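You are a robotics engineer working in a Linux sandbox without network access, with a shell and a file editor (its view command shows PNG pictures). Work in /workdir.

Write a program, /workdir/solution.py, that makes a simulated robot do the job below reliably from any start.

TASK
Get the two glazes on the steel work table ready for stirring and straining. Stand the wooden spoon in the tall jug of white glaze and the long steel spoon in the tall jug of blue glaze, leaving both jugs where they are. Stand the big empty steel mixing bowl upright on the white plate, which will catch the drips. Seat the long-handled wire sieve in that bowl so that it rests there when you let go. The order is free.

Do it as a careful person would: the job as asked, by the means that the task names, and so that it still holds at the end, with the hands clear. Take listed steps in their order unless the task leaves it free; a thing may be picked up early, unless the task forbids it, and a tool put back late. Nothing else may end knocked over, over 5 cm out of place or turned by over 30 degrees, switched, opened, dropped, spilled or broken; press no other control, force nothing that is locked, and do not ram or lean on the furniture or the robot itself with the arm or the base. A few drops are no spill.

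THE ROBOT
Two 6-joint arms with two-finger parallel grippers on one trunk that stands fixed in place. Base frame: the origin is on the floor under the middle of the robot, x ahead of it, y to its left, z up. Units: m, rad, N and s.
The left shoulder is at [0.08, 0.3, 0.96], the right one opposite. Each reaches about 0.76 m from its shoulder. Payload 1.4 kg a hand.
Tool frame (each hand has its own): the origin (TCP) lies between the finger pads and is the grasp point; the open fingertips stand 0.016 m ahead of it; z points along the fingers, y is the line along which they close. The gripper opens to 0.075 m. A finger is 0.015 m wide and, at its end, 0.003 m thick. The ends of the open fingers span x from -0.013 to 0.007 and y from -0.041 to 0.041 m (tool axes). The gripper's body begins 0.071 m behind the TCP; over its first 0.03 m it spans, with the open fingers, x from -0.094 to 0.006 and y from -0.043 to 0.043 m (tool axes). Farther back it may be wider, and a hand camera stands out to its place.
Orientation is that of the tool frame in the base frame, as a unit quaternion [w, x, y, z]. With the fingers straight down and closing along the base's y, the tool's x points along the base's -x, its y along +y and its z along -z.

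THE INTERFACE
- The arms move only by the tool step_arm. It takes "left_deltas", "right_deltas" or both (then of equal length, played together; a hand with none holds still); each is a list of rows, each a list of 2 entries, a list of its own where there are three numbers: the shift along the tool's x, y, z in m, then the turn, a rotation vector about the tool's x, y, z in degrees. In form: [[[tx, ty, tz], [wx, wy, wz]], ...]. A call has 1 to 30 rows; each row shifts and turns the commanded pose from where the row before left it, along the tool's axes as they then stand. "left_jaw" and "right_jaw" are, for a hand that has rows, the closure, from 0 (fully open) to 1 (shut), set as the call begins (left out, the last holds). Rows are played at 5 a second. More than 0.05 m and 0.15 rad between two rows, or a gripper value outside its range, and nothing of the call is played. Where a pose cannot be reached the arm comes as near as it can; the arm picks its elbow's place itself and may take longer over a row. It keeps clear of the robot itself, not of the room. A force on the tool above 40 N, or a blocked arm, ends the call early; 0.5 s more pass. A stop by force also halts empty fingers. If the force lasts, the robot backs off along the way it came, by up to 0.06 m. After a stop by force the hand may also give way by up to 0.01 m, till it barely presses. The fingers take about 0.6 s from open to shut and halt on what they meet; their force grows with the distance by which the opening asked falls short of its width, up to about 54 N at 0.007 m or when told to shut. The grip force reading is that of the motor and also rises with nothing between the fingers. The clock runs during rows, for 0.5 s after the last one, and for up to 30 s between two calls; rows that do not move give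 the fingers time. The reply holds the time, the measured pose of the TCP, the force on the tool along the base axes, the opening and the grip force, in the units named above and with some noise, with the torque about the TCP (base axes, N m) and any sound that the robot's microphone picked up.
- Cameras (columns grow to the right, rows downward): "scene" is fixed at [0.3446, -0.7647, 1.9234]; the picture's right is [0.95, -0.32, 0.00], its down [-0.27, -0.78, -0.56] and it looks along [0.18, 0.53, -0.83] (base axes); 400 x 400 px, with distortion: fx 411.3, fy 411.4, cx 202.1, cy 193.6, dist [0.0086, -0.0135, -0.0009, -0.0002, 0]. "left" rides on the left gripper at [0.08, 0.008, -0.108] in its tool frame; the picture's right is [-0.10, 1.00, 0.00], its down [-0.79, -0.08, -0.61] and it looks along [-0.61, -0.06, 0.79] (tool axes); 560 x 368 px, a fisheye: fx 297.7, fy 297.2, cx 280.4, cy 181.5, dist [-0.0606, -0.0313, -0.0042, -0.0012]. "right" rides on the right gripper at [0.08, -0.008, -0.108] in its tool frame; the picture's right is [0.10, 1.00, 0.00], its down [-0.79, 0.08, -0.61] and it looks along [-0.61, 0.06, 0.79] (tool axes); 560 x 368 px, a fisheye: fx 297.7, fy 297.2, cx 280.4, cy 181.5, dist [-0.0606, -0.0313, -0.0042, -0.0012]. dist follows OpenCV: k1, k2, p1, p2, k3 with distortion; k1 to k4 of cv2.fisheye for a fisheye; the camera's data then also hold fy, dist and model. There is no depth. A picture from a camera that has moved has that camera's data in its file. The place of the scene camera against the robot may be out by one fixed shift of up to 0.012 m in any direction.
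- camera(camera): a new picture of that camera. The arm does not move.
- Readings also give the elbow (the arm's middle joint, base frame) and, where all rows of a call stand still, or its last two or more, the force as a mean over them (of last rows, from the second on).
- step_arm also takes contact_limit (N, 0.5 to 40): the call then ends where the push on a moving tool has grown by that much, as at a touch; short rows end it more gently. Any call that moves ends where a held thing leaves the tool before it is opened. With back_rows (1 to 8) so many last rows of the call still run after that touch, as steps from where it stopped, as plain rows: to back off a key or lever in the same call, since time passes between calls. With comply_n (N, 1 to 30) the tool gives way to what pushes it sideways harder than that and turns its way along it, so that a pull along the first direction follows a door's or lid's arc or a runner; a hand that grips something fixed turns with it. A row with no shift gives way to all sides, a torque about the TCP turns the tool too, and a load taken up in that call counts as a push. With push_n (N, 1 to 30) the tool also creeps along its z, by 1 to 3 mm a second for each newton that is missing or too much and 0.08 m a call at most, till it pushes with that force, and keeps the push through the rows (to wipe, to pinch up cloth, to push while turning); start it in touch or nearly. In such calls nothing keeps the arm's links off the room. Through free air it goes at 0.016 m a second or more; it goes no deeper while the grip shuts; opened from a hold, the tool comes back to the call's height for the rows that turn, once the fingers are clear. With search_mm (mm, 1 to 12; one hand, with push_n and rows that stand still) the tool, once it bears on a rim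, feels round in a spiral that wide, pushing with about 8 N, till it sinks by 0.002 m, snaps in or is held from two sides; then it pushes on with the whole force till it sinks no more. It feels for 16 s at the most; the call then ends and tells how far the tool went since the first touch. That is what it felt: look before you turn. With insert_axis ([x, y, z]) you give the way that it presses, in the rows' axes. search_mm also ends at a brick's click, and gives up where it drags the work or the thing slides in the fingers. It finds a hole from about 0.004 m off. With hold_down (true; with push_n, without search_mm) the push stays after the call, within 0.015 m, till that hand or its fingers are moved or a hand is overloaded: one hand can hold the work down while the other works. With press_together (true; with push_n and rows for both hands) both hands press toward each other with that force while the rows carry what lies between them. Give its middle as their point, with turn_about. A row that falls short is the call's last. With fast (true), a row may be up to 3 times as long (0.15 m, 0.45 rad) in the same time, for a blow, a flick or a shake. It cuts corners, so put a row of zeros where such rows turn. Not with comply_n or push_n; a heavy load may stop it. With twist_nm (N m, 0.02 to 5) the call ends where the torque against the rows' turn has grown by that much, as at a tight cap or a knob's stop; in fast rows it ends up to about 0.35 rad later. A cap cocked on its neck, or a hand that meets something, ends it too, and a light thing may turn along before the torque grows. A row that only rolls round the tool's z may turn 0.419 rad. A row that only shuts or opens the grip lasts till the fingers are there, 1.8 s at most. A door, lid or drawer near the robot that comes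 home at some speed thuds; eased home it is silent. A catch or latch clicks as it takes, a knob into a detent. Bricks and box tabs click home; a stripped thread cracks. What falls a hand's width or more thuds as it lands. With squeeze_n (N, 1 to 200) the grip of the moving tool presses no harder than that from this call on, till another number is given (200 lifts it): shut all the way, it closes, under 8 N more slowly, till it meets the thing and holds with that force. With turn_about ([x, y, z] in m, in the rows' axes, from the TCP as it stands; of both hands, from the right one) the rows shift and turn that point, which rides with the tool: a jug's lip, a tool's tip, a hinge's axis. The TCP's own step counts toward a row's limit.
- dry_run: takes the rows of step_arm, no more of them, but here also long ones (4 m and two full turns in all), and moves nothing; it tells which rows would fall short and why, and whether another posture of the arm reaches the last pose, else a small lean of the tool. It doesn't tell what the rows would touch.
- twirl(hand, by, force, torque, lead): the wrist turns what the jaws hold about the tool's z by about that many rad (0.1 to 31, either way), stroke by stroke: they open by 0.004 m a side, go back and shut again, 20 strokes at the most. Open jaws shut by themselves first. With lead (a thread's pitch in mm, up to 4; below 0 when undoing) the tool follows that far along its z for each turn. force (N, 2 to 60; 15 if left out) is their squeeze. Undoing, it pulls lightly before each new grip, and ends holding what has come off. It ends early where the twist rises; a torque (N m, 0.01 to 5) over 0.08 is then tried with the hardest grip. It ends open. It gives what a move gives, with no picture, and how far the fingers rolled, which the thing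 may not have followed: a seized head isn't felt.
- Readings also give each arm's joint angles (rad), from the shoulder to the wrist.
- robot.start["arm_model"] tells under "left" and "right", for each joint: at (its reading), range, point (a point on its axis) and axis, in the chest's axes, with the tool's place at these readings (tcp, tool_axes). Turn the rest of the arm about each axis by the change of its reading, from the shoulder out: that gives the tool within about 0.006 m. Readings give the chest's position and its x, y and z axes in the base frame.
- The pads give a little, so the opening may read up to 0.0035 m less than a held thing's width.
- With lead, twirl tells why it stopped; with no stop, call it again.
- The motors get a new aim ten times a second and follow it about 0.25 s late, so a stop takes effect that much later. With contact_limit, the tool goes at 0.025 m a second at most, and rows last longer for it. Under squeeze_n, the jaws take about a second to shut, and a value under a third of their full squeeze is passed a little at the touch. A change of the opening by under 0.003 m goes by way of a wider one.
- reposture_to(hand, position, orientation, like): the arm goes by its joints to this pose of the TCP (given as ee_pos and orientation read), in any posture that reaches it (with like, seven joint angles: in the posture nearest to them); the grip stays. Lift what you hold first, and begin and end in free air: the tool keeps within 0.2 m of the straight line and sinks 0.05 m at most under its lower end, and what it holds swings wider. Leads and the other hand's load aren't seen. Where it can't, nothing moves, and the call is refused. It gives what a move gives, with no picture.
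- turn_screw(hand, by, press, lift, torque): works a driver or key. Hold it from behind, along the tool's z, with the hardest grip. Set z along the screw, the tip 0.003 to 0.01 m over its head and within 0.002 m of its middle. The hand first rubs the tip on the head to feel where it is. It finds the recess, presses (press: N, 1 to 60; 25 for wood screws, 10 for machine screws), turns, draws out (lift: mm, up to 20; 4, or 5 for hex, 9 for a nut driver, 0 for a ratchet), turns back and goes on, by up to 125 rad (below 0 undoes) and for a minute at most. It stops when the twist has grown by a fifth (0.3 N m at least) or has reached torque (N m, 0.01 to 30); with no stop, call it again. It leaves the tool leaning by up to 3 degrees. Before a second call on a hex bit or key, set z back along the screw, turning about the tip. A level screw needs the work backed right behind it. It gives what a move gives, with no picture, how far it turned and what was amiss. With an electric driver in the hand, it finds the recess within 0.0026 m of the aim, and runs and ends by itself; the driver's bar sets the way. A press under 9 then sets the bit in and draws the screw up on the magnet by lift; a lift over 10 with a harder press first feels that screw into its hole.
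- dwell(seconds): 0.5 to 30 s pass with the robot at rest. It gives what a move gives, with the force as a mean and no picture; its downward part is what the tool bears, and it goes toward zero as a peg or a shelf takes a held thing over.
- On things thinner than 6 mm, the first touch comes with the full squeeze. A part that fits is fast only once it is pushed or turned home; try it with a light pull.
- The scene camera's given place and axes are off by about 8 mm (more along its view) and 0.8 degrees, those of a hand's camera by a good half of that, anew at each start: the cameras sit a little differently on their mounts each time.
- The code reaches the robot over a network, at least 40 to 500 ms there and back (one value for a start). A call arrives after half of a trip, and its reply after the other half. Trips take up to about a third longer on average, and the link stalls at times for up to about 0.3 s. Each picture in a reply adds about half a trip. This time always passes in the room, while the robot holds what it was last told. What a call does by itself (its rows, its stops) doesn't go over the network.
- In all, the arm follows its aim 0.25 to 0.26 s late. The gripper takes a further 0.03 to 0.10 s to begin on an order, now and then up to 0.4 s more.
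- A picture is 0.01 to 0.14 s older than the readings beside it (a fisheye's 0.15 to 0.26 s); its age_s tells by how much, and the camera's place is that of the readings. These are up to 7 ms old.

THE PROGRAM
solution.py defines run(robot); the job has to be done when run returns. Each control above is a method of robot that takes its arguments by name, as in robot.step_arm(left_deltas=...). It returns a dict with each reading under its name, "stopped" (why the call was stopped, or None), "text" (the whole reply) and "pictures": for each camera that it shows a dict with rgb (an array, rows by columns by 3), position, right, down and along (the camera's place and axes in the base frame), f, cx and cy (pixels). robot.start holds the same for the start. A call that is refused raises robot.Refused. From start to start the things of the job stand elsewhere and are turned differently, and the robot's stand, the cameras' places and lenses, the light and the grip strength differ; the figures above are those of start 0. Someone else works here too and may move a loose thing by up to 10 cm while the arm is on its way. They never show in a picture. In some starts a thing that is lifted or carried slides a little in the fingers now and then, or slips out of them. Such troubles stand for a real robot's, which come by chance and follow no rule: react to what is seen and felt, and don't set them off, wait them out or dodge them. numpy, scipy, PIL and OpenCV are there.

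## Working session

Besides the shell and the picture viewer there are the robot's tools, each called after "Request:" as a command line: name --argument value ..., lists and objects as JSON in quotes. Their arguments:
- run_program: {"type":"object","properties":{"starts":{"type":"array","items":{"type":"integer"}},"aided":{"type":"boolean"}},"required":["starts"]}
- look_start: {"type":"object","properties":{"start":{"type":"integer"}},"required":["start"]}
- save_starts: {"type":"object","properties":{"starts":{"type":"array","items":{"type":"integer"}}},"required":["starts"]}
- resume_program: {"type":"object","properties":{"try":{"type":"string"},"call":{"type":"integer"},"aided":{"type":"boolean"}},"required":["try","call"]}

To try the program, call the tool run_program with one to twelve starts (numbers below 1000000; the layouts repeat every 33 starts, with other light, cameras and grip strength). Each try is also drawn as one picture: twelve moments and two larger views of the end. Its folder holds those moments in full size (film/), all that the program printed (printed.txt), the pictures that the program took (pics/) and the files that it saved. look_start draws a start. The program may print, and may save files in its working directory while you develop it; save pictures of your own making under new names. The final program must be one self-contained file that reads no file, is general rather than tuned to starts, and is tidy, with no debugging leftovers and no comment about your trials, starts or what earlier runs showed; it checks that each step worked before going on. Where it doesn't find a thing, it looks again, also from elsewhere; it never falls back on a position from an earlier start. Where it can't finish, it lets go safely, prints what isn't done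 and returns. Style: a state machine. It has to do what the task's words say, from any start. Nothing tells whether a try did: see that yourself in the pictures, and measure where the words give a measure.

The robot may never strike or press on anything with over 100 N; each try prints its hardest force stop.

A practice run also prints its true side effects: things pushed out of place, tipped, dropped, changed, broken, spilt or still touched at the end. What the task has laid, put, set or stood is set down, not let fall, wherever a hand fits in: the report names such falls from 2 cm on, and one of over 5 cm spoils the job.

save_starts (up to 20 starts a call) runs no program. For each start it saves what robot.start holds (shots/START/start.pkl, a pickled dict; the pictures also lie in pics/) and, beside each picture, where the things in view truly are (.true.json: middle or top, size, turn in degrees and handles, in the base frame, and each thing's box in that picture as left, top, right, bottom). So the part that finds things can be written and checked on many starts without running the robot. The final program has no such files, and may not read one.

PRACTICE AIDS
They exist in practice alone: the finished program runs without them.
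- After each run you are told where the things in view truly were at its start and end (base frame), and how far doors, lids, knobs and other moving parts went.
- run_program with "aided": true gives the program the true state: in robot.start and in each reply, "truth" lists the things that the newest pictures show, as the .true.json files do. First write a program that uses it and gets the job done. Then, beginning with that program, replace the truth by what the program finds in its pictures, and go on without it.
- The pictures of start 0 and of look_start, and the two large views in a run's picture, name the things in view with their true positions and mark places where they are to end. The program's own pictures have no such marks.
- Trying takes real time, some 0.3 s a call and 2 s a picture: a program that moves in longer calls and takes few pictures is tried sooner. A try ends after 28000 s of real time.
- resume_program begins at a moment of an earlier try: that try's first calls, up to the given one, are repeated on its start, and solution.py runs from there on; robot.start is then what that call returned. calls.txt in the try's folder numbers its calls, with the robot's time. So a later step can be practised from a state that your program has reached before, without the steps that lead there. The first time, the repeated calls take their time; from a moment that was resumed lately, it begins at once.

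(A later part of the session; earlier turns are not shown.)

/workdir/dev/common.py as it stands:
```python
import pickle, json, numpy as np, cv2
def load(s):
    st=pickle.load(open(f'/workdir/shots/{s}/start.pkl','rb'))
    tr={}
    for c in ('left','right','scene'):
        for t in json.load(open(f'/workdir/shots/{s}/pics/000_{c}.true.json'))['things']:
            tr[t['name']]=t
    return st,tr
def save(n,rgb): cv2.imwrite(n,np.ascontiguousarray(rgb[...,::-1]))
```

View /workdir/runs/004_start0/film.png

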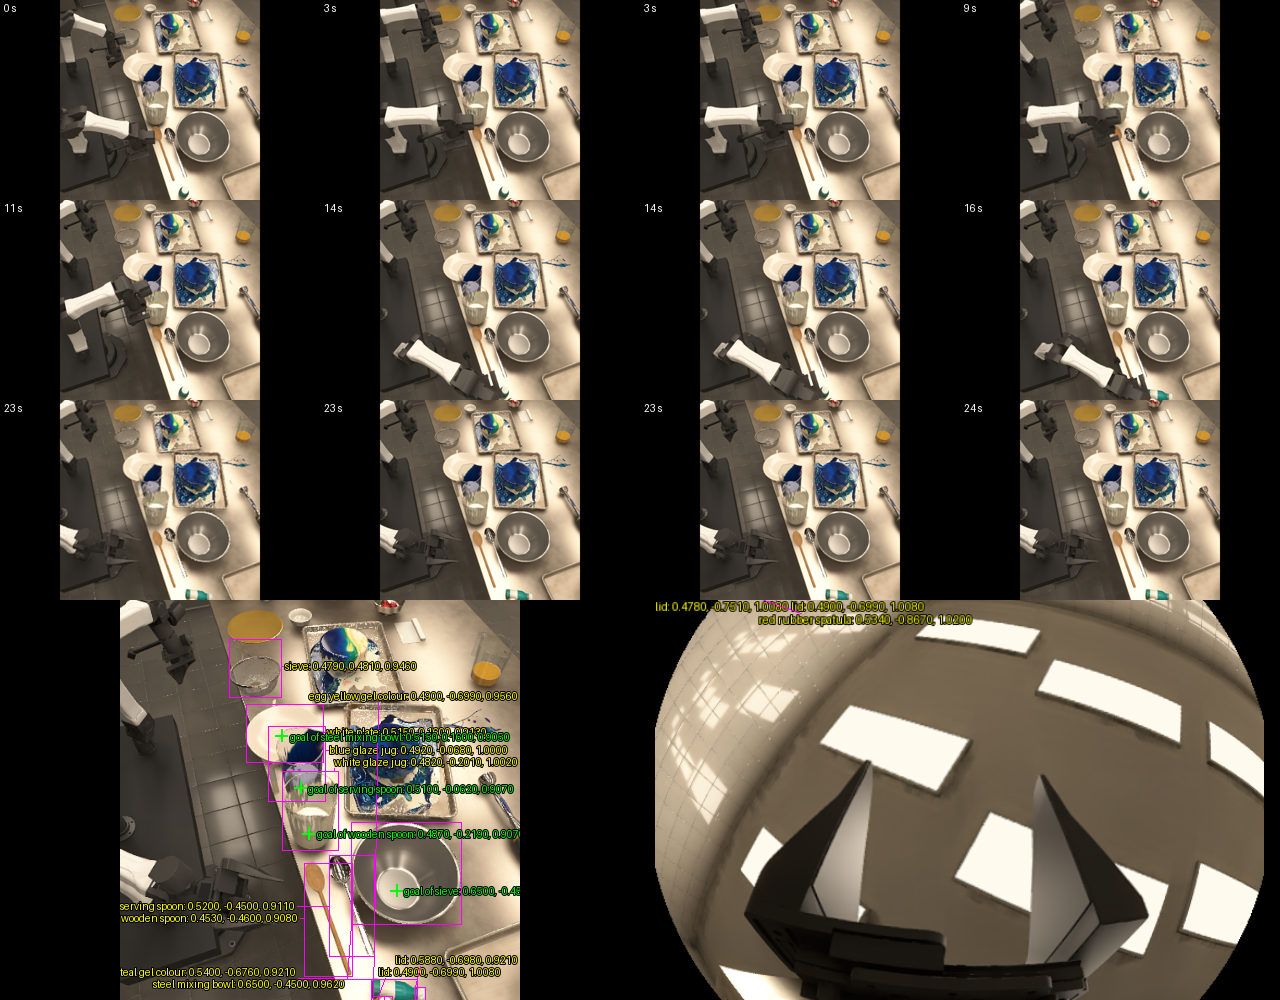

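```bash
cd /workdir/dev; cat > kin.py <<'E'
import numpy as np
from scipy.spatial.transform import Rotation as Rot
UP=np.array([0,0,1.])
def rot(v): return Rot.from_rotvec(v).as_matrix()
def rotvec(R): return Rot.from_matrix(R).as_rotvec()
def unit(v): v=np.asarray(v,float); return v/np.linalg.norm(v)
class Kin:
    def __init__(s,start,hand):
        m=start['arm_model'][hand]; k=[0,1,3,4,5,6]
        s.at=np.array(m['at'])[k]; s.lim=np.array(m['range'])[k]
        s.pt=np.array(m['point'])[k]+start['chest position']; s.ax=np.array([unit(m['axis'][i]) for i in k])
        s.p0=np.array(m['tcp'])+start['chest position']; s.R0=Rot.from_matrix(np.array(m['tool_axes']).T).as_matrix()
        s.side=np.sign(s.ax[0,2])
        s.base=s.pt[0]*[1,1,0]
        z=s.R0[:,2]; 
        a=np.linalg.lstsq(np.c_[s.ax[4],-s.ax[5]],s.pt[5]-s.pt[4],rcond=None)[0]
        W=s.pt[4]+a[0]*s.ax[4]
        s.off=s.R0.T@(s.p0-W)
        s.L1=np.linalg.norm(s.pt[2]-s.pt[1]); s.L2=np.linalg.norm(s.pt[3]-s.pt[2]); s.L3=np.linalg.norm(W-s.pt[3])
        s.r0=np.linalg.norm((s.pt[1]-s.base)[:2]); s.z0=s.pt[1][2]
        s.qo=np.zeros(6); s.qo=s.at-s.ik(s.p0,s.R0)[0]
    def fk(s,q,links=False):
        R=np.eye(3); t=np.zeros(3); pts=[]
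        for p,a,d in zip(s.pt,s.ax,np.asarray(q)-s.at):
            pts.append(R@p+t)
            r=rot(a*d); t=t+R@(p-r@p); R=R@r
        if links: return R@s.p0+t,R@s.R0,np.array(pts)
        return R@s.p0+t,R@s.R0
    def ik(s,p,R):
        W=np.asarray(p)-R@s.off
        az=np.arctan2(*(W-s.base)[1::-1]); er=np.array([np.cos(az),np.sin(az),0]); el=np.cross(UP,er)
        z=R[:,2]; th=np.arctan2(z@er,-z[2]); de=np.arcsin(np.clip(z@el,-1,1))
        r=(W-s.base)@er-s.r0-s.L3*np.sin(th); h=W[2]-s.z0+s.L3*np.cos(th)
        d=np.hypot(r,h); slack=s.L1+s.L2-d
        bend=np.arccos(np.clip((d*d-s.L1**2-s.L2**2)/(2*s.L1*s.L2),-1,1))
        q2=np.arctan2(r,h)-np.arctan2(s.L2*np.sin(bend),s.L1+s.L2*np.cos(bend))
        x0=-np.cos(th)*er-np.sin(th)*UP
        roll=np.arctan2(np.cross(x0,R[:,0])@z,x0@R[:,0])
        q=np.array([s.side*az,q2,bend,np.pi-th-q2-bend,np.pi/2-s.side*de,s.side*roll])+s.qo
        margin=min((q-s.lim[:,0]).min(),(s.lim[:,1]-q).min(),slack*10)
        return q,margin
if __name__=='__main__':
    import pickle
    from common import *
    np.set_printoptions(precision=4,suppress=True,linewidth=200)
    st,tr=load(0)
    L=pickle.load(open('/workdir/runs/004_start0/log.pkl','rb'))
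    for h in ('left','right'):
        K=Kin(st,h); print(K.off,K.L1,K.L2,K.L3,K.r0,K.z0,K.qo)
        for r in L:
            if h+'_ee_pos' not in r: continue
            q=np.array(r[h+'_joint angles'])[[0,1,3,4,5,6]]
            w,x,y,z=r[h+'_orientation']; R=Rot.from_quat([x,y,z,w]).as_matrix()
            p,Rf=K.fk(q)
            print(q,p-r[h+'_ee_pos'],np.degrees(rotvec(Rf@R.T)).round(1),K.ik(r[h+'_ee_pos'],R)[0]-q)
E
python3 kin.py
```

```text
[0.044  0.     0.1663] 0.26400753777117814 0.25230461747657335 0.07392309084753006 0.020000249998437525 0.9598 [ 0.      0.0003  0.2397 -0.2401 -0.0001 -0.0001]
[-0.007  0.084  1.522  1.52   1.58  -0.005] [ 0.      0.0005 -0.0002] [0.1 0.  0.1] [ 0.0011 -0.0005 -0.0004  0.0003 -0.0014 -0.0011]
[-0.007  0.084  1.522  1.52   1.58  -0.005] [-0.0001  0.0005 -0.0003] [0.1 0.  0.1] [ 0.0011 -0.     -0.0013  0.0008 -0.0014 -0.0011]
[-0.033  0.106  1.508  1.52   1.58  -0.031] [ 0.0001  0.0002 -0.0001] [0.1 0.  0. ] [-0.0001 -0.001   0.0006 -0.0003 -0.0015 -0.0003]
[0.08  0.131 1.478 1.518 1.576 0.079] [ 0.0001  0.0001 -0.0004] [0.  0.1 0.1] [ 0.0005 -0.0011 -0.0004  0.0004 -0.     -0.0007]
[-0.827 -0.175  1.854  1.276  1.388 -0.808] [-0.0003  0.0001  0.0001] [0.2 0.  0. ] [-0.0005  0.0023 -0.0015  0.0011 -0.0025 -0.0004]
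[-0.827 -0.175  1.854  1.276  1.388 -0.808] [-0.0002  0.0001  0.0001] [0.1 0.  0. ] [ 0.0002  0.0007 -0.     -0.0003 -0.001   0.0002]
[-0.827 -0.175  1.855  1.276  1.388 -0.808] [-0.0004  0.     -0.0001] [0.1 0.1 0. ] [-0.0005  0.0018 -0.002   0.0012 -0.0025 -0.0005]
[-0.827 -0.175  1.855  1.276  1.388 -0.808] [-0.0003  0.     -0.    ] [0.1 0.1 0. ] [-0.0008  0.0015 -0.0014  0.0009 -0.0026 -0.0008]
[-0.827 -0.175  1.855  1.276  1.388 -0.808] [-0.0003  0.0001  0.0001] [0.1 0.1 0. ] [-0.0006  0.0012 -0.0007  0.0005 -0.0025 -0.0005]
[-0.826 -0.175  1.855  1.276  1.388 -0.808] [-0.0002  0.      0.0002] [ 0.1 -0.  -0. ] [ 0.0001  0.0023 -0.0013  0.0011 -0.0008  0.0009]
[-0.826 -0.175  1.855  1.276  1.388 -0.808] [-0.0002  0.      0.0002] [ 0.1 -0.  -0. ] [ 0.0001  0.0023 -0.0013  0.0011 -0.0008  0.0009]
[-0.826 -0.175  1.855  1.276  1.388 -0.808] [-0.0001  0.      0.0002] [ 0.1 -0.  -0. ] [-0.0002  0.002  -0.0011  0.0012 -0.0008  0.0006]
[-0.826 -0.175  1.855  1.276  1.388 -0.808] [-0.0001  0.      0.0002] [ 0.1 -0.  -0. ] [-0.0002  0.002  -0.0011  0.0012 -0.0008  0.0006]
[ 0.0439 -0.      0.1664] 0.26396304665615605 0.2521824141370686 0.07397456861328623 0.020014494747557336 0.9598 [ 0.0001 -0.0001  0.2402 -0.2402  0.      0.0001]
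[-0.269  0.127  2.079  0.932  1.564 -0.281] [-0.0005 -0.0003 -0.0004] [-0.1  0.   0. ] [-0.0001  0.0008 -0.0026  0.0018 -0.0025 -0.0001]
[-0.265  0.07   1.536  1.529  1.564 -0.276] [ 0.      0.     -0.0007] [-0.1 -0.   0.1] [-0.0008  0.001  -0.0041  0.0035 -0.0011  0.0002]
[-0.265  0.07   1.534  1.529  1.564 -0.276] [ 0.0003 -0.0001 -0.0003] [-0.1 -0.1  0.1] [-0.0007  0.0014 -0.0025  0.0035 -0.0011  0.0003]
[-0.267  0.07   1.534  1.529  1.564 -0.276] [ 0.0001 -0.0004 -0.0003] [-0.1 -0.1  0.1] [ 0.0003  0.0016 -0.0028  0.0035 -0.0011  0.0013]
[-0.267  0.07   1.534  1.529  1.564 -0.276] [ 0.     -0.0004 -0.0003] [-0.1 -0.   0.1] [ 0.0001  0.0003 -0.0017  0.0018 -0.0016  0.0011]
[-0.267  0.086  1.527  1.531  1.567 -0.276] [-0.0003 -0.0001 -0.0002] [0.  0.1 0.1] [ 0.0003 -0.0002 -0.0008 -0.0004 -0.      0.0013]
[-0.251  0.124  1.393  1.379  1.513 -0.25 ] [-0.      0.0001 -0.0003] [-0.1 -0.1  0.1] [-0.0007  0.0021 -0.0038  0.0032 -0.0007  0.0015]
[0.087 0.127 1.309 1.522 1.578 0.075] [-0.0004 -0.0006 -0.0002] [-0.  -0.1  0.1] [ 0.0014  0.0032 -0.0046  0.0026 -0.      0.0027]
[-0.853  0.592  0.951  1.3    1.248  0.752] [ 0.0004 -0.0001 -0.0008] [0.  0.  0.1] [-0.0004 -0.002   0.0001  0.0009  0.0008  0.0014]
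[-0.794  0.668  1.204  0.899  1.244  0.817] [-0.0002  0.     -0.0004] [ 0.1 -0.1  0. ] [ 0.001   0.0005 -0.0031  0.0025  0.0024  0.0003]
[-0.911  0.553  0.813  1.449  1.216  0.7  ] [ 0.0001 -0.0003 -0.0005] [-0.  -0.1  0.1] [ 0.0006  0.0003 -0.0027  0.0028  0.0011  0.0017]
[-0.668  0.25   0.958  1.529  1.293 -0.072] [-0.0001 -0.     -0.0005] [0.  0.  0.1] [ 0.0004 -0.0004 -0.0013  0.      0.001   0.0022]
[-0.649 -0.752  2.719 -0.827  1.508  0.26 ] [-0.0002 -0.0004 -0.0003] [0. 0. 0.] [ 0.0025 -0.0004 -0.0005  0.0004  0.0022 -0.0008]
```

```bash
cd /workdir; cat > dev/lib0.py <<'E'
import pickle
LOG=[]
def pose(r,h):
    w,x,y,z=r[h+'_orientation']
    return np.array(r[h+'_ee_pos']),Rot.from_quat([x,y,z,w]).as_matrix()
def ori(az,th,de=0,roll=0):
    az,th,de,roll=np.radians([az,th,de,roll])
    er=np.array([np.cos(az),np.sin(az),0]); el=np.cross(UP,er)
    z=np.cos(de)*(np.sin(th)*er-np.cos(th)*UP)+np.sin(de)*el
    x=rot(z*roll)@(-np.cos(th)*er-np.sin(th)*UP)
    return np.c_[x,np.cross(z,x),z]
class Arm:
    def __init__(s,robot,h):
        s.r=robot; s.h=h; s.K=Kin(robot.start,h); s.cmd=pose(robot.start,h); s.last=robot.start
    def at(s,p,th,de=0,roll=0):
        p=np.array(p,float); az=0
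        for _ in range(20):
            R=ori(az,th,de,roll); W=p-R@s.K.off-s.K.base; az=np.degrees(np.arctan2(W[1],W[0]))
        return p,R
    def go(s,p,R,jaw=None,joint=True,v=0.035,w=0.11,**kw):
        p=np.array(p,float); q1,m=s.K.ik(p,R)
        if m<0.01: print('UNREACHABLE',s.h,p,q1.round(2),round(m,3)); return None
        p0,R0=s.cmd; q0,_=s.K.ik(p0,R0)
        def path(t):
            if joint: return s.K.fk(q0+(q1-q0)*t) if t<1 else (p,R)
            return p0+(p-p0)*t,R0@rot(rotvec(R0.T@R)*t)
        n=1
        while True:
            P=[(p0,R0)]+[path((i+1)/n) for i in range(n)]
            rows=[[a[1].T@(b[0]-a[0]),rotvec(a[1].T@b[1])] for a,b in zip(P,P[1:])]
            if max(np.linalg.norm(a) for a,b in rows)<=v and max(np.linalg.norm(b) for a,b in rows)<=w: break
            n+=1
        rows=[[a.tolist(),np.degrees(b).tolist()] for a,b in rows]
        for i in range(0,n,30):
            k={s.h+'_deltas':rows[i:i+30],**kw}
            if jaw is not None: k[s.h+'_jaw']=jaw
            r=s.r.step_arm(**k)
            if r['stopped']: break
        s.cmd=(p,R); pm,Rm=pose(r,s.h); s.last=r
        short=[k+str(r[k]) for k in r if 'reach' in k]
        if r['stopped'] or short: s.cmd=(pm,Rm)
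        print(s.h,p.round(3),'n',n,'err',np.round(pm-p,4),np.round(np.degrees(rotvec(Rm@R.T)),1),r['stopped'],short,r['time_s'],r[s.h+'_ft_force'],r[s.h+'_moment'],r[s.h+'_opening'],r[s.h+'_grasp_force'])
        LOG.append(r); return r
    def shot(s,c=None):
        c=c or s.h
        r=s.r.camera(camera=c); r['state']=s.last; r['state']={k:v for k,v in s.last.items() if k!='truth'}; LOG.append(r); return r
def done(): pickle.dump(LOG,open('log.pkl','wb'))
E
cat > dev/mk.sh <<'E'
#!/bin/bash
cd /workdir/dev
( sed '/^if __name__/,$d' kin.py; cat lib0.py; cat $1 ) > ../solution.py
E
chmod +x dev/mk.sh
cat > dev/e1.py <<'E'
def run(robot):
    L=Arm(robot,'left'); R=Arm(robot,'right')
    for A in (L,R):
        p=A.cmd[0].copy(); p[2]=1.01; A.go(p,A.cmd[1],joint=False)
    L.go(*L.at([0.30,0.3,1.18],45,0,0)); L.shot()
    for p,th,de,ro in [([0.40,0.45,1.15],30,0,0),([0.42,0.45,1.15],30,0,90),([0.42,0.45,1.15],30,0,-90),([0.42,0.45,1.15],30,20,-100),([0.42,0.25,1.2],40,20,-100),([0.42,0.15,1.22],45,0,-110),([0.42,0.15,1.22],45,0,110),([0.40,0.2,1.1],20,0,0),([0.36,0.25,1.02],0,0,0),([0.28,0.3,1.18],45,0,0)]:
        if L.go(*L.at(p,th,de,ro)): L.shot()
    R.go(*R.at([0.30,-0.4,1.18],45,0,0)); R.shot()
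    for p,th,de,ro in [([0.42,-0.45,1.15],30,0,0),([0.45,-0.45,1.15],30,0,90),([0.45,-0.45,1.15],30,0,-90),([0.45,-0.3,1.22],45,0,-110),([0.45,-0.2,1.22],45,0,110),([0.42,-0.13,1.22],45,0,0),([0.40,-0.4,1.15],30,0,0),([0.38,-0.45,1.02],0,0,0),([0.33,-0.45,1.0],30,0,0),([0.30,-0.3,1.0],30,0,0)]:
        if R.go(*R.at(p,th,de,ro)): R.shot()
    R.go(*R.cmd,jaw=0.5); R.go(*R.cmd); R.shot(); R.go(*R.cmd,jaw=1.0);R.go(*R.cmd); R.shot()
    R.shot('scene')
    done()
E
dev/mk.sh e1.py
```

```text
(no output)
```

Request:
run_program --starts '[0]' --aided true

```text
start 0: the program ran to its end; ended at 73 s after 47 calls; force stops 0; side effects: none; picture: runs/005_start0/film.png
truly, at the start (base frame, m): wooden spoon middle [0.46, -0.43, 0.908], turned 90.0 degrees; white glaze jug middle [0.482, -0.201, 1.002], turned -75.0 degrees; serving spoon middle [0.52, -0.45, 0.911], turned 90.0 degrees; blue glaze jug middle [0.492, -0.068, 1.0], turned 16.0 degrees; steel mixing bowl middle [0.65, -0.45, 0.962], turned 90.0 degrees; plate top [0.515, 0.16, 0.905], turned 90.0 degrees; sieve middle [0.479, 0.481, 0.946], turned 95.0 degrees; white plate middle [0.515, 0.16, 0.913], turned 90.0 degrees; teal gel colour middle [0.478, -0.647, 0.956], turned 85.0 degrees; large sponge crumb middle [0.492, 0.012, 0.904], turned 110.0 degrees; lid middle [0.478, -0.647, 1.008], turned 85.0 degrees; egg yellow gel colour middle [0.49, -0.699, 0.956], turned 100.0 degrees; lid middle [0.49, -0.699, 1.008], turned 100.0 degrees; white gel colour middle [0.478, -0.751, 0.956], turned 115.0 degrees
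truly, at the end (base frame, m): wooden spoon middle [0.46, -0.43, 0.908], turned 90.0 degrees; white glaze jug middle [0.482, -0.201, 1.002], turned -75.0 degrees; serving spoon middle [0.52, -0.45, 0.911], turned 90.0 degrees; blue glaze jug middle [0.492, -0.068, 1.0], turned 16.0 degrees; steel mixing bowl middle [0.65, -0.45, 0.962], turned 90.0 degrees; plate top [0.515, 0.16, 0.905], turned 90.0 degrees; sieve middle [0.479, 0.481, 0.946], turned 95.0 degrees; white plate middle [0.515, 0.16, 0.913], turned 90.0 degrees; large sponge crumb middle [0.492, 0.012, 0.904], turned 110.0 degrees; lid middle [0.478, -0.647, 1.008], turned 85.0 degrees; teal gel colour middle [0.478, -0.647, 0.956], turned 85.0 degrees; lid middle [0.49, -0.699, 1.008], turned 100.0 degrees; egg yellow gel colour middle [0.49, -0.699, 0.956], turned 100.0 degrees
 0.09, 0.04] 0.075 0.2
left [0.42 0.15 1.22] n 5 err [-0.0025  0.0033 -0.0006] [0.6 0.2 0.1] None [] 21.1 [-3.0, 1.3, -3.9] [0.04, 0.03, 0.02] 0.075 0.0
left [0.42 0.15 1.22] n 37 err [ 0.0011  0.0016 -0.0011] [-0.   0.1  0.5] None [] 30.1 [-1.4, 0.4, -4.3] [-0.07, -0.06, 0.06] 0.075 0.1
left [0.4 0.2 1.1] n 20 err [ 0.003  -0.0019  0.0035] [-0.1 -1.6 -0.8] None [] 34.9 [-6.1, 0.2, -5.9] [-0.09, -0.24, -0.02] 0.075 0.1
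UNREACHABLE left [0.36 0.25 1.02] [ 0.17  0.31  1.3   1.53  1.57 -0.  ] 0.01
left [0.28 0.3  1.18] n 6 err [-0.0005 -0.0007 -0.0005] [ 0.3  0.5 -0.5] None [] 36.8 [1.7, -2.4, 4.6] [0.02, 0.13, -0.01] 0.075 0.0
right [ 0.3  -0.4   1.18] n 8 err [-0.0001  0.0014 -0.0047] [0.3 1.2 0.4] None [] 39.1 [0.3, 1.4, -1.1] [0.04, 0.07, 0.04] 0.075 0.0
UNREACHABLE right [ 0.42 -0.45  1.15] [-0.39  0.44  0.56  1.61  1.57  0.  ] -0.076
right [ 0.45 -0.45  1.15] n 16 err [-0.0004  0.0023  0.0015] [-0.3 -0.2  0.5] None [] 43.0 [2.0, -0.4, 1.9] [0.03, 0.05, 0.08] 0.075 0.1
right [ 0.45 -0.45  1.15] n 31 err [-0.0008 -0.002   0.    ] [ 0.2 -0.  -0.6] None [] 50.6 [-1.6, 0.0, -2.3] [0.05, -0.08, -0.07] 0.075 0.1
right [ 0.45 -0.3   1.22] n 7 err [ 0.002  -0.0031 -0.0027] [ 0.2  0.7 -0.7] None [] 52.7 [2.6, 0.1, 4.4] [-0.01, 0.09, -0.06] 0.075 0.0
right [ 0.45 -0.2   1.22] n 35 err [ 0.0001 -0.0014 -0.0006] [ 0.1 -0.  -0.2] None [] 61.2 [0.2, -1.4, -0.5] [-0.01, -0.01, 0.08] 0.075 0.1
UNREACHABLE right [ 0.42 -0.13  1.22] [0.44 0.48 0.24 1.64 1.57 0.  ] -0.101
right [ 0.4  -0.4   1.15] n 16 err [-0.0005  0.0023 -0.0002] [ 0.2 -0.6 -0.1] None [] 65.1 [-4.6, 2.6, -7.4] [0.01, -0.03, -0.05] 0.075 0.0
UNREACHABLE right [ 0.38 -0.45  1.02] [-0.44  0.54  0.97  1.63  1.57  0.  ] -0.095
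right [ 0.33 -0.45  1.  ] n 7 err [ 0.0008  0.0009 -0.0002] [0.3 0.4 0.2] None [] 67.3 [2.4, 0.6, 1.3] [0.04, 0.06, 0.06] 0.075 0.1
right [ 0.3 -0.3  1. ] n 5 err [ 0.0034 -0.0001  0.0015] [ 0.1 -0.1 -0.5] None [] 69.0 [2.9, -1.4, 1.7] [0.03, -0.06, 0.07] 0.075 0.1
right [ 0.3 -0.3  1. ] n 1 err [ 0.0014 -0.0004  0.0002] [ 0.1 -0.1 -0.5] None [] 70.3 [2.0, 0.1, 1.8] [0.0, 0.01, -0.01] 0.038 0.0
right [ 0.3 -0.3  1. ] n 1 err [ 0.0013 -0.0004  0.0002] [ 0.1 -0.1 -0.5] None [] 71.1 [2.3, -0.4, 1.0] [-0.01, 0.0, -0.01] 0.038 0.0
right [ 0.3 -0.3  1. ] n 1 err [ 0.0013 -0.0003  0.0002] [ 0.1 -0.1 -0.5] None [] 72.2 [1.2, 0.7, 1.7] [-0.02, 0.04, 0.05] 0.0 41.6
right [ 0.3 -0.3  1. ] n 1 err [ 0.0013 -0.0003  0.0001] [ 0.1 -0.1 -0.5] None [] 73.0 [1.4, -0.2, 1.6] [-0.01, 0.02, 0.04] 0.0 41.5
```

```bash
cd /workdir/dev; cat >> common.py <<'E'
import glob,os
def montage(ims,cols,name,labels=None):
    h=max(i.shape[0] for i in ims); w=max(i.shape[1] for i in ims)
    rows=(len(ims)+cols-1)//cols
    M=np.zeros((h*rows,w*cols,3),np.uint8)
    for k,i in enumerate(ims):
        i=np.ascontiguousarray(i).copy()
        if labels: cv2.putText(i,str(labels[k]),(4,16),0,0.55,(255,255,0),2)
        M[k//cols*h:k//cols*h+i.shape[0],k%cols*w:k%cols*w+i.shape[1]]=i
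    save(name,M)
def rd(f): return cv2.imread(f)[...,::-1]
E
cat > mont.py <<'E'
from common import *
import sys
d=glob.glob(f'/workdir/runs/{sys.argv[1]}*')[0]
fs=sorted(glob.glob(d+'/pics/*'+(sys.argv[2] if len(sys.argv)>2 else '')+'.png'))
if len(sys.argv)>3: fs=fs[slice(*[int(a) if a else None for a in sys.argv[3].split(':')])]
montage([rd(f) for f in fs],3,'m.png',[os.path.basename(f)[:-4] for f in fs])
E
python3 mont.py 005 left 1:; cp m.png m0.png;  python3 mont.py 005 right 1:; cat ../runs/005*/printed.txt | head -12
```

```text
left [0.308 0.303 1.01 ] n 4 err [ 0.      0.0008 -0.0045] [-0.   0.8  0. ] None [] 1.4 [-3.8, 0.4, -3.8] [0.01, -0.05, 0.06] 0.075 0.0
right [ 0.294 -0.376  1.01 ] n 4 err [-0.0001  0.0011 -0.0043] [0.1 0.8 0.1] None [] 2.8 [-0.1, -0.2, -1.8] [0.02, -0.08, 0.02] 0.075 0.2
left [0.3  0.3  1.18] n 8 err [-0.0015  0.0011 -0.0045] [-0.  1. -0.] None [] 5.0 [-0.5, 1.4, -2.8] [-0.03, 0.07, -0.01] 0.075 0.1
UNREACHABLE left [0.4  0.45 1.15] [-0.42  0.32  0.75  1.54  1.57 -0.  ] -0.008
left [0.42 0.45 1.15] n 13 err [ 0.0003 -0.0017  0.0004] [-0.  -0.2 -0. ] None [] 8.3 [-4.4, -1.0, -4.9] [0.01, -0.07, 0.07] 0.075 0.1
left [0.42 0.45 1.15] n 31 err [ 0.0004 -0.0008 -0.0008] [ 0.2  0.2 -0.6] None [] 15.9 [2.2, 0.8, 1.4] [0.0, -0.01, 0.0] 0.075 0.1
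left [0.42 0.45 1.15] n 3 err [ 0.0018  0.0015 -0.0018] [-0.1  0.4 -0.3] None [] 17.3 [-0.5, 0.8, 0.3] [0.0, -0.04, -0.06] 0.075 0.0
left [0.42 0.25 1.2 ] n 7 err [ 0.0027  0.0017 -0.0033] [-0.   0.8  0.3] None [] 19.4 [3.1, -0.1, 4.7] [-0.03, 0.09, 0.04] 0.075 0.2
left [0.42 0.15 1.22] n 5 err [-0.0025  0.0033 -0.0006] [0.6 0.2 0.1] None [] 21.1 [-3.0, 1.3, -3.9] [0.04, 0.03, 0.02] 0.075 0.0
left [0.42 0.15 1.22] n 37 err [ 0.0011  0.0016 -0.0011] [-0.   0.1  0.5] None [] 30.1 [-1.4, 0.4, -4.3] [-0.07, -0.06, 0.06] 0.075 0.1
left [0.4 0.2 1.1] n 20 err [ 0.003  -0.0019  0.0035] [-0.1 -1.6 -0.8] None [] 34.9 [-6.1, 0.2, -5.9] [-0.09, -0.24, -0.02] 0.075 0.1
UNREACHABLE left [0.36 0.25 1.02] [ 0.17  0.31  1.3   1.53  1.57 -0.  ] 0.01
```

View /workdir/dev/m0.png

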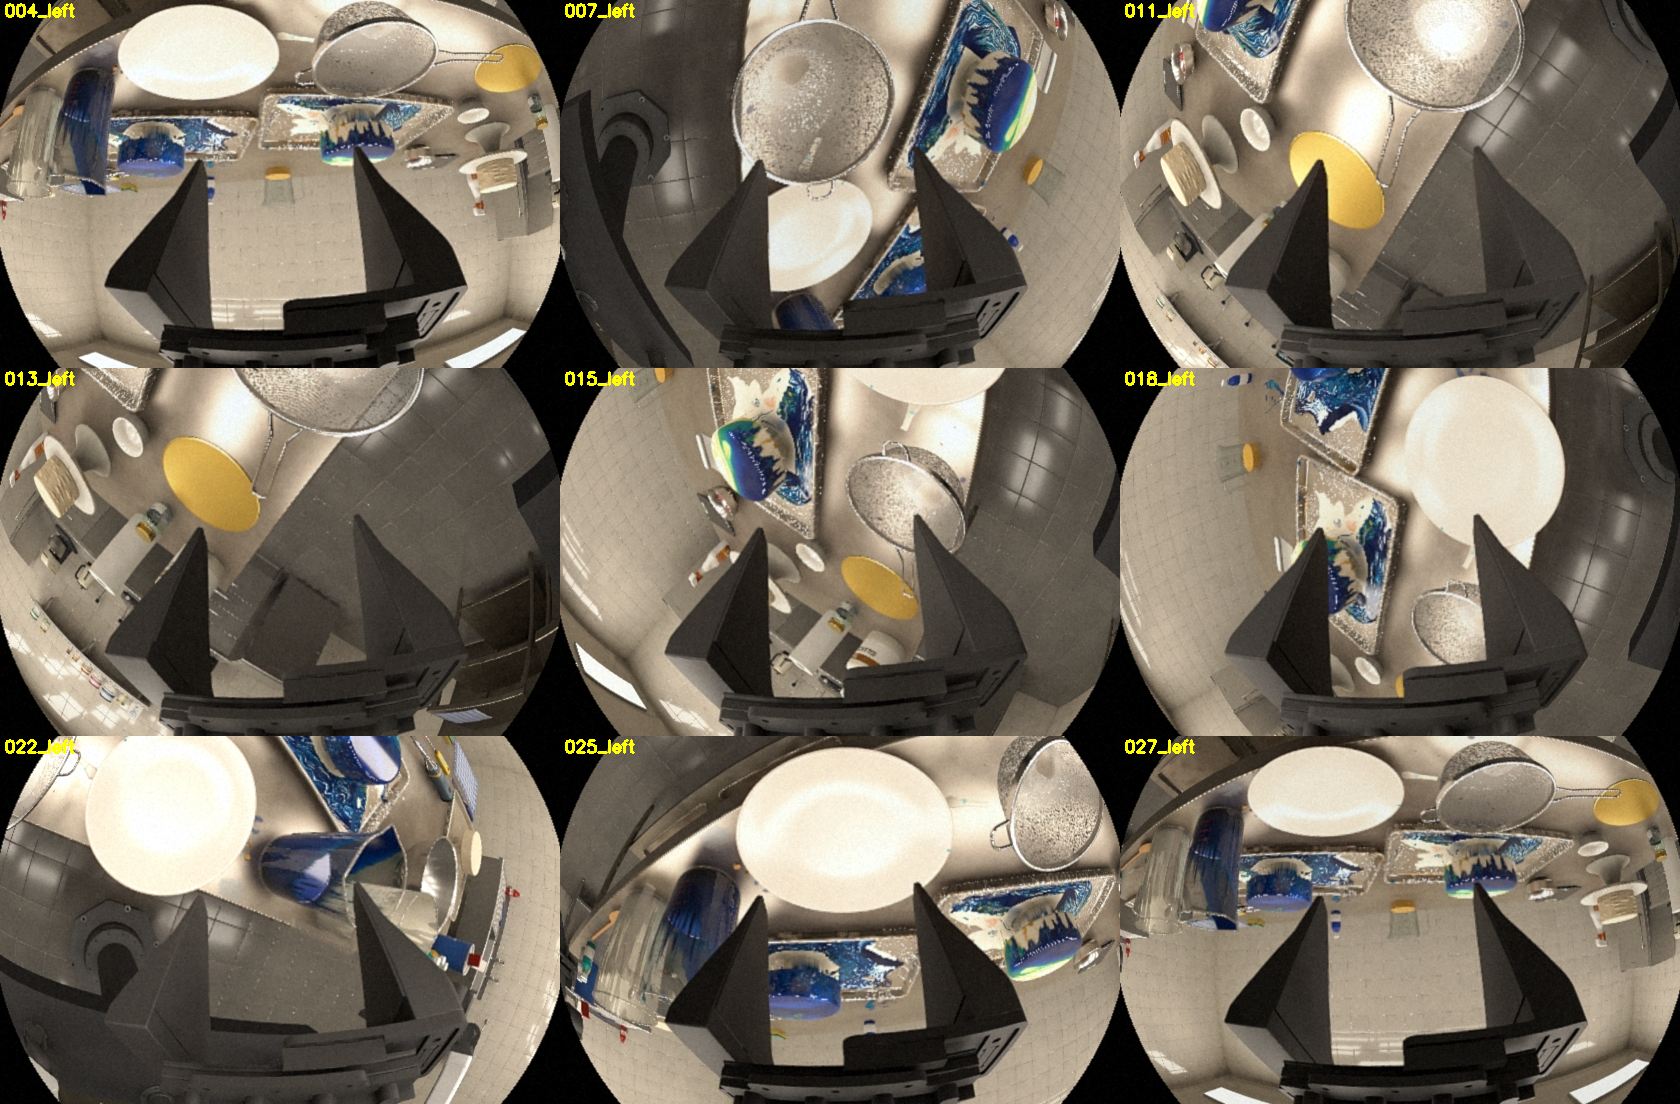

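View /workdir/dev/m.png

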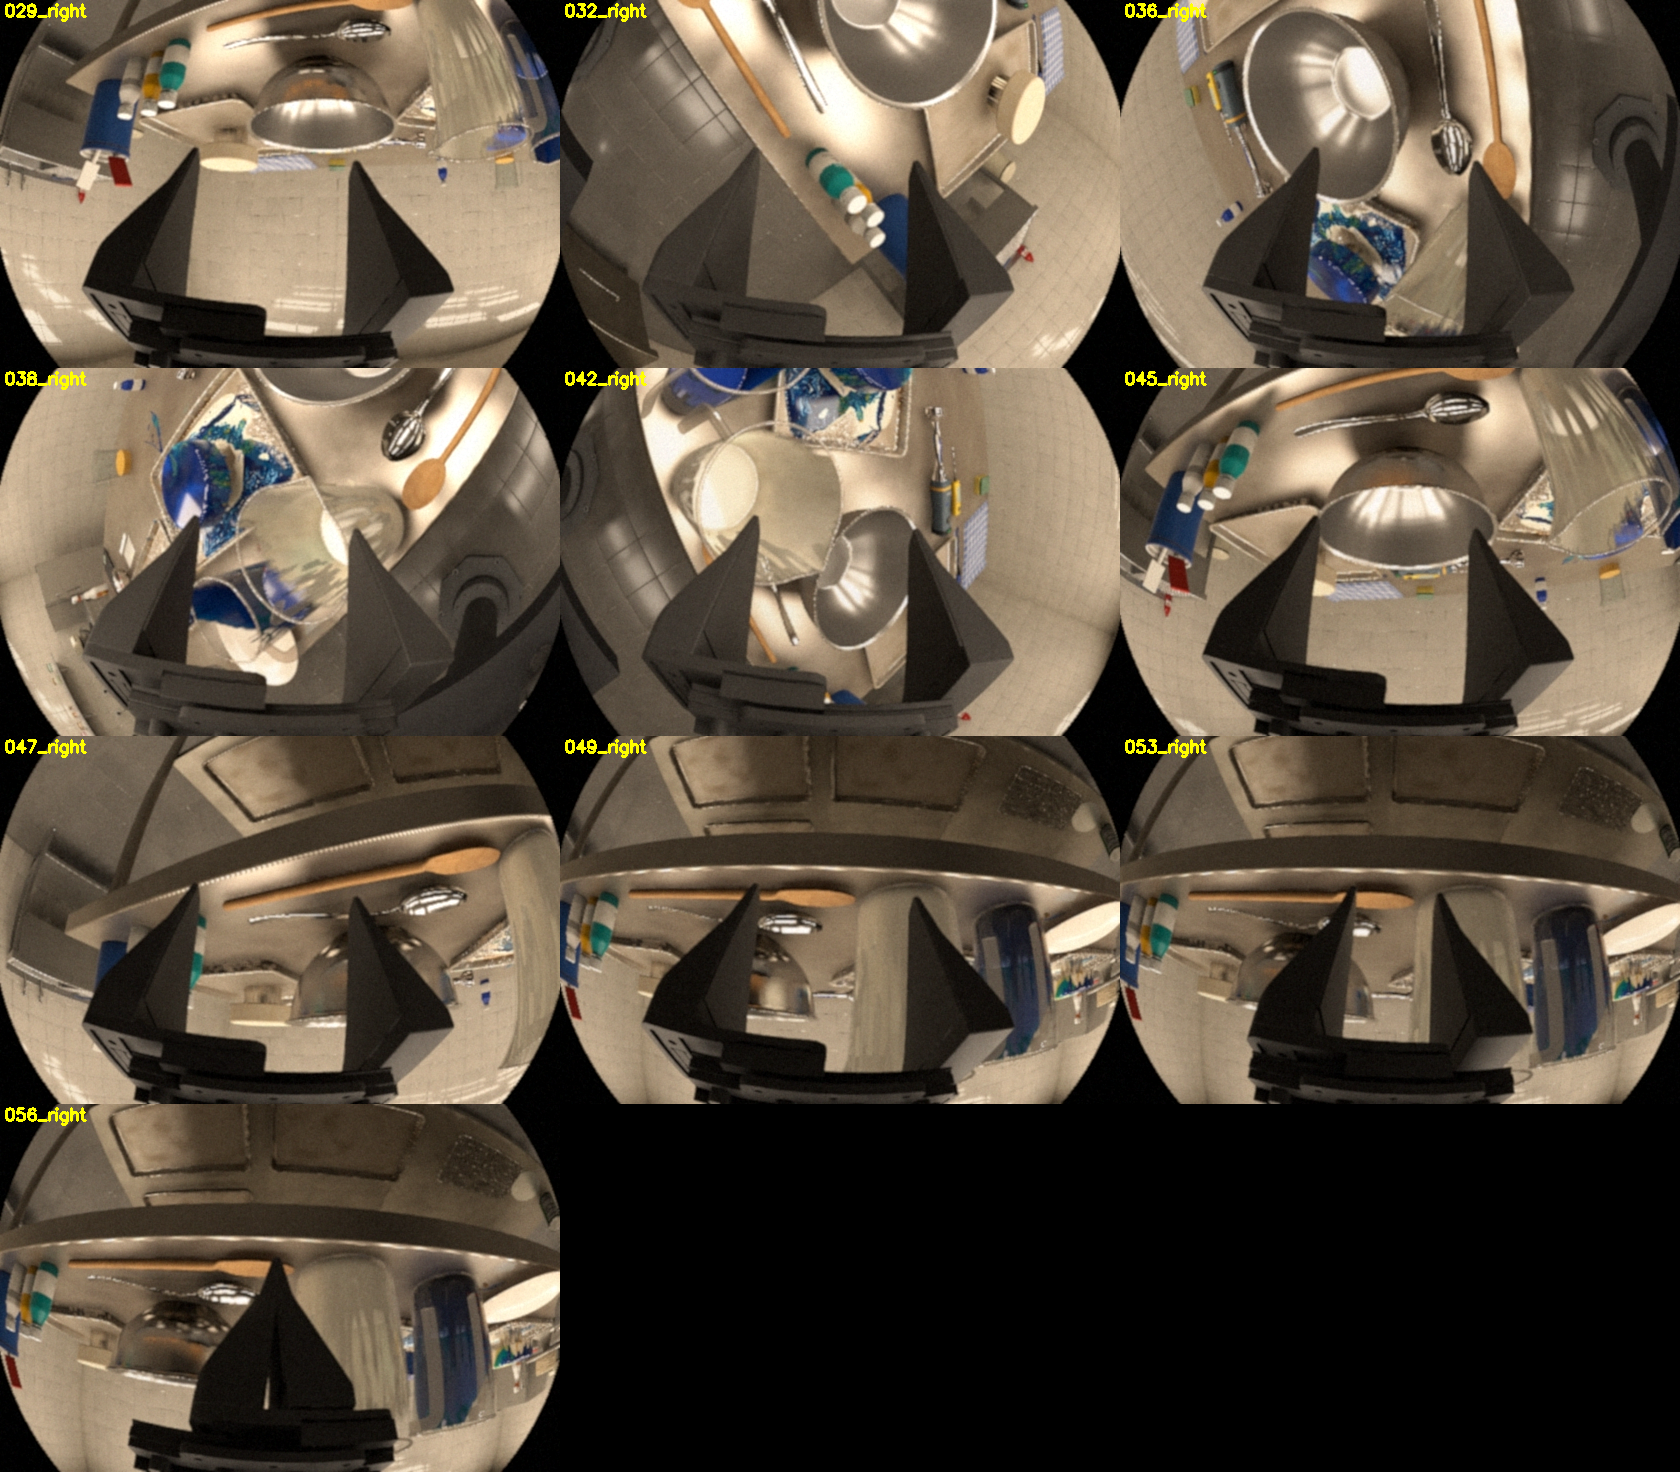

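```bash
cd /workdir/dev; cat > cam.py <<'E'
import numpy as np, cv2
from kin import rot, rotvec, unit
class Cam:
    def __init__(s,pic):
        s.rgb=pic.get('rgb'); s.p=np.array(pic['position'],float)
        R=np.c_[pic['right'],pic['down'],pic['along']]; u,_,v=np.linalg.svd(R); s.R=u@v
        s.f=np.array([pic['f'],pic['fy']]); s.c=np.array([pic['cx'],pic['cy']]); s.k=np.array(pic['dist']); s.fish=pic['model']=='fisheye'
    def project(s,P):
        X=(np.asarray(P,float)-s.p)@s.R; k=s.k
        if s.fish:
            r=np.hypot(X[...,0],X[...,1])+1e-12; t=np.arctan2(r,X[...,2]); t2=np.minimum(t,1.15)**2
            xy=X[...,:2]*(t*(1+t2*(k[0]+t2*(k[1]+t2*(k[2]+t2*k[3]))))/r)[...,None]
        else:
            z=np.maximum(X[...,2],1e-3); x,y=X[...,0]/z,X[...,1]/z; r2=np.minimum(x*x+y*y,1.5)
            g=1+r2*(k[0]+r2*(k[1]+r2*k[4]))
            xy=np.stack([x*g+2*k[2]*x*y+k[3]*(r2+2*x*x),y*g+k[2]*(r2+2*y*y)+2*k[3]*x*y],-1)
        return xy*s.f+s.c
    def ray(s,uv):
        uv=np.asarray(uv,float); xy=(uv-s.c)/s.f; k=s.k
        if s.fish:
            rd=np.linalg.norm(xy,axis=-1)+1e-12; t=rd.copy()
            for _ in range(20):
                t2=np.minimum(t,1.15)**2; t=rd/(1+t2*(k[0]+t2*(k[1]+t2*(k[2]+t2*k[3]))))
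            d=np.concatenate([xy*(np.sin(t)/rd)[...,None],np.cos(t)[...,None]],-1)
        else:
            u=cv2.undistortPoints(xy.reshape(-1,1,2),np.eye(3),k).reshape(xy.shape)
            d=np.concatenate([u,np.ones(u.shape[:-1]+(1,))],-1); d/=np.linalg.norm(d,axis=-1,keepdims=True)
        return d@s.R.T
    def hit(s,uv,z):
        d=s.ray(uv); return s.p+d*((z-s.p[2])/d[...,2])[...,None]
def circle(c,r,z,n=100):
    a=np.linspace(0,2*np.pi,n,endpoint=False); return np.c_[c[0]+r*np.cos(a),c[1]+r*np.sin(a),np.full(n,z)]
def draw(im,cam,P,col,sc=1,closed=True,dots=False):
    uv=(cam.project(P)+0.5)*sc-0.5
    if dots:
        for p in uv:
            if abs(p).max()<5000: cv2.circle(im,tuple(np.round(p).astype(int)),1,col,-1)
    else: cv2.polylines(im,[np.round(np.clip(uv,-3000,3000)*16).astype(np.int32)],closed,col,1,cv2.LINE_AA,4)
E
cat > c.py <<'E'
from common import *; from cam import *
L=pickle.load(open('/workdir/runs/005_start0/log.pkl','rb'))
ims=[]
for r in L:
    for c,p in r.get('pictures',{}).items():
        C=Cam(p); im=p['rgb'].copy()
        draw(im,C,circle([.65,-.45],.128,1.023),(255,0,0))
        draw(im,C,circle([.515,.16],.128,.925),(255,0,0))
        draw(im,C,circle([.487,-.219],.06,1.10),(255,0,0))
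        draw(im,C,circle([.51,-.062],.06,1.10),(255,0,0))
        draw(im,C,np.linspace([.46,-.58,.906],[.46,-.28,.906],30),(0,255,0),closed=False)
        draw(im,C,np.linspace([.52,-.584,.91],[.52,-.316,.91],30),(0,255,0),closed=False)
        ims.append(im)
montage([ims[i] for i in (0,5,6,7,9,10,11,12,13,14,15,19)],3,'m.png')
print(L[3].keys(), L[3]['truth'])
E
python3 c.py
```

```text
dict_keys(['stopped', 'text', 'taken', 'truth', 'pictures', 'state']) [{'name': 'wooden spoon', 'centre': [0.46, -0.43, 0.908], 'size': [0.299, 0.048, 0.016], 'yaw': 90.0, 'tilt': 0, 'foot_top_z': [0.9, 0.916], 'handles': [[0.46, -0.489, 0.906]]}, {'name': 'white glaze jug', 'centre': [0.482, -0.201, 1.002], 'size': [0.172, 0.135, 0.203], 'yaw': -75.0, 'tilt': 0, 'foot_top_z': [0.9, 1.103]}, {'name': 'serving spoon', 'centre': [0.52, -0.45, 0.911], 'size': [0.268, 0.057, 0.021], 'yaw': 90.0, 'tilt': 0, 'foot_top_z': [0.9, 0.922], 'handles': [[0.52, -0.487, 0.91]]}, {'name': 'blue glaze jug', 'centre': [0.492, -0.068, 1.0], 'size': [0.164, 0.127, 0.2], 'yaw': 16.0, 'tilt': 0, 'foot_top_z': [0.9, 1.1]}, {'name': 'steel mixing bowl', 'centre': [0.65, -0.45, 0.962], 'size': [0.26, 0.256, 0.125], 'yaw': 90.0, 'tilt': 0, 'foot_top_z': [0.9, 1.025]}, {'name': 'plate', 'top': [0.515, 0.16, 0.905], 'size': [0.129, 0.129], 'yaw': 90.0}, {'name': 'sieve', 'centre': [0.479, 0.481, 0.946], 'size': [0.347, 0.17, 0.093], 'yaw': 95.0, 'tilt': 0, 'foot_top_z': [0.9, 0.993], 'handles': [[0.469, 0.589, 0.961]]}, {'name': 'lid', 'centre': [0.478, -0.647, 1.008], 'size': [0.028, 0.028, 0.016], 'yaw': 85.0, 'tilt': 0, 'foot_top_z': [1.0, 1.016]}, {'name': 'teal gel colour', 'centre': [0.478, -0.647, 0.956], 'size': [0.042, 0.042, 0.113], 'yaw': 85.0, 'tilt': 0, 'foot_top_z': [0.9, 1.013]}, {'name': 'white plate',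 'centre': [0.515, 0.16, 0.913], 'size': [0.256, 0.256, 0.026], 'yaw': 90.0, 'tilt': 0, 'foot_top_z': [0.9, 0.926]}, {'name': 'lid', 'centre': [0.49, -0.699, 1.008], 'size': [0.028, 0.028, 0.016], 'yaw': 100.0, 'tilt': 0, 'foot_top_z': [1.0, 1.016]}, {'name': 'egg yellow gel colour', 'centre': [0.49, -0.699, 0.956], 'size': [0.042, 0.042, 0.113], 'yaw': 100.0, 'tilt': 0, 'foot_top_z': [0.9, 1.013]}, {'name': 'white gel colour', 'centre': [0.478, -0.751, 0.956], 'size': [0.042, 0.042, 0.113], 'yaw': 115.0, 'tilt': 0, 'foot_top_z': [0.9, 1.013]}, {'name': 'large sponge crumb', 'centre': [0.492, 0.012, 0.904], 'size': [0.011, 0.01, 0.007], 'yaw': 110.0, 'tilt': 0, 'foot_top_z': [0.9, 0.907]}]
```

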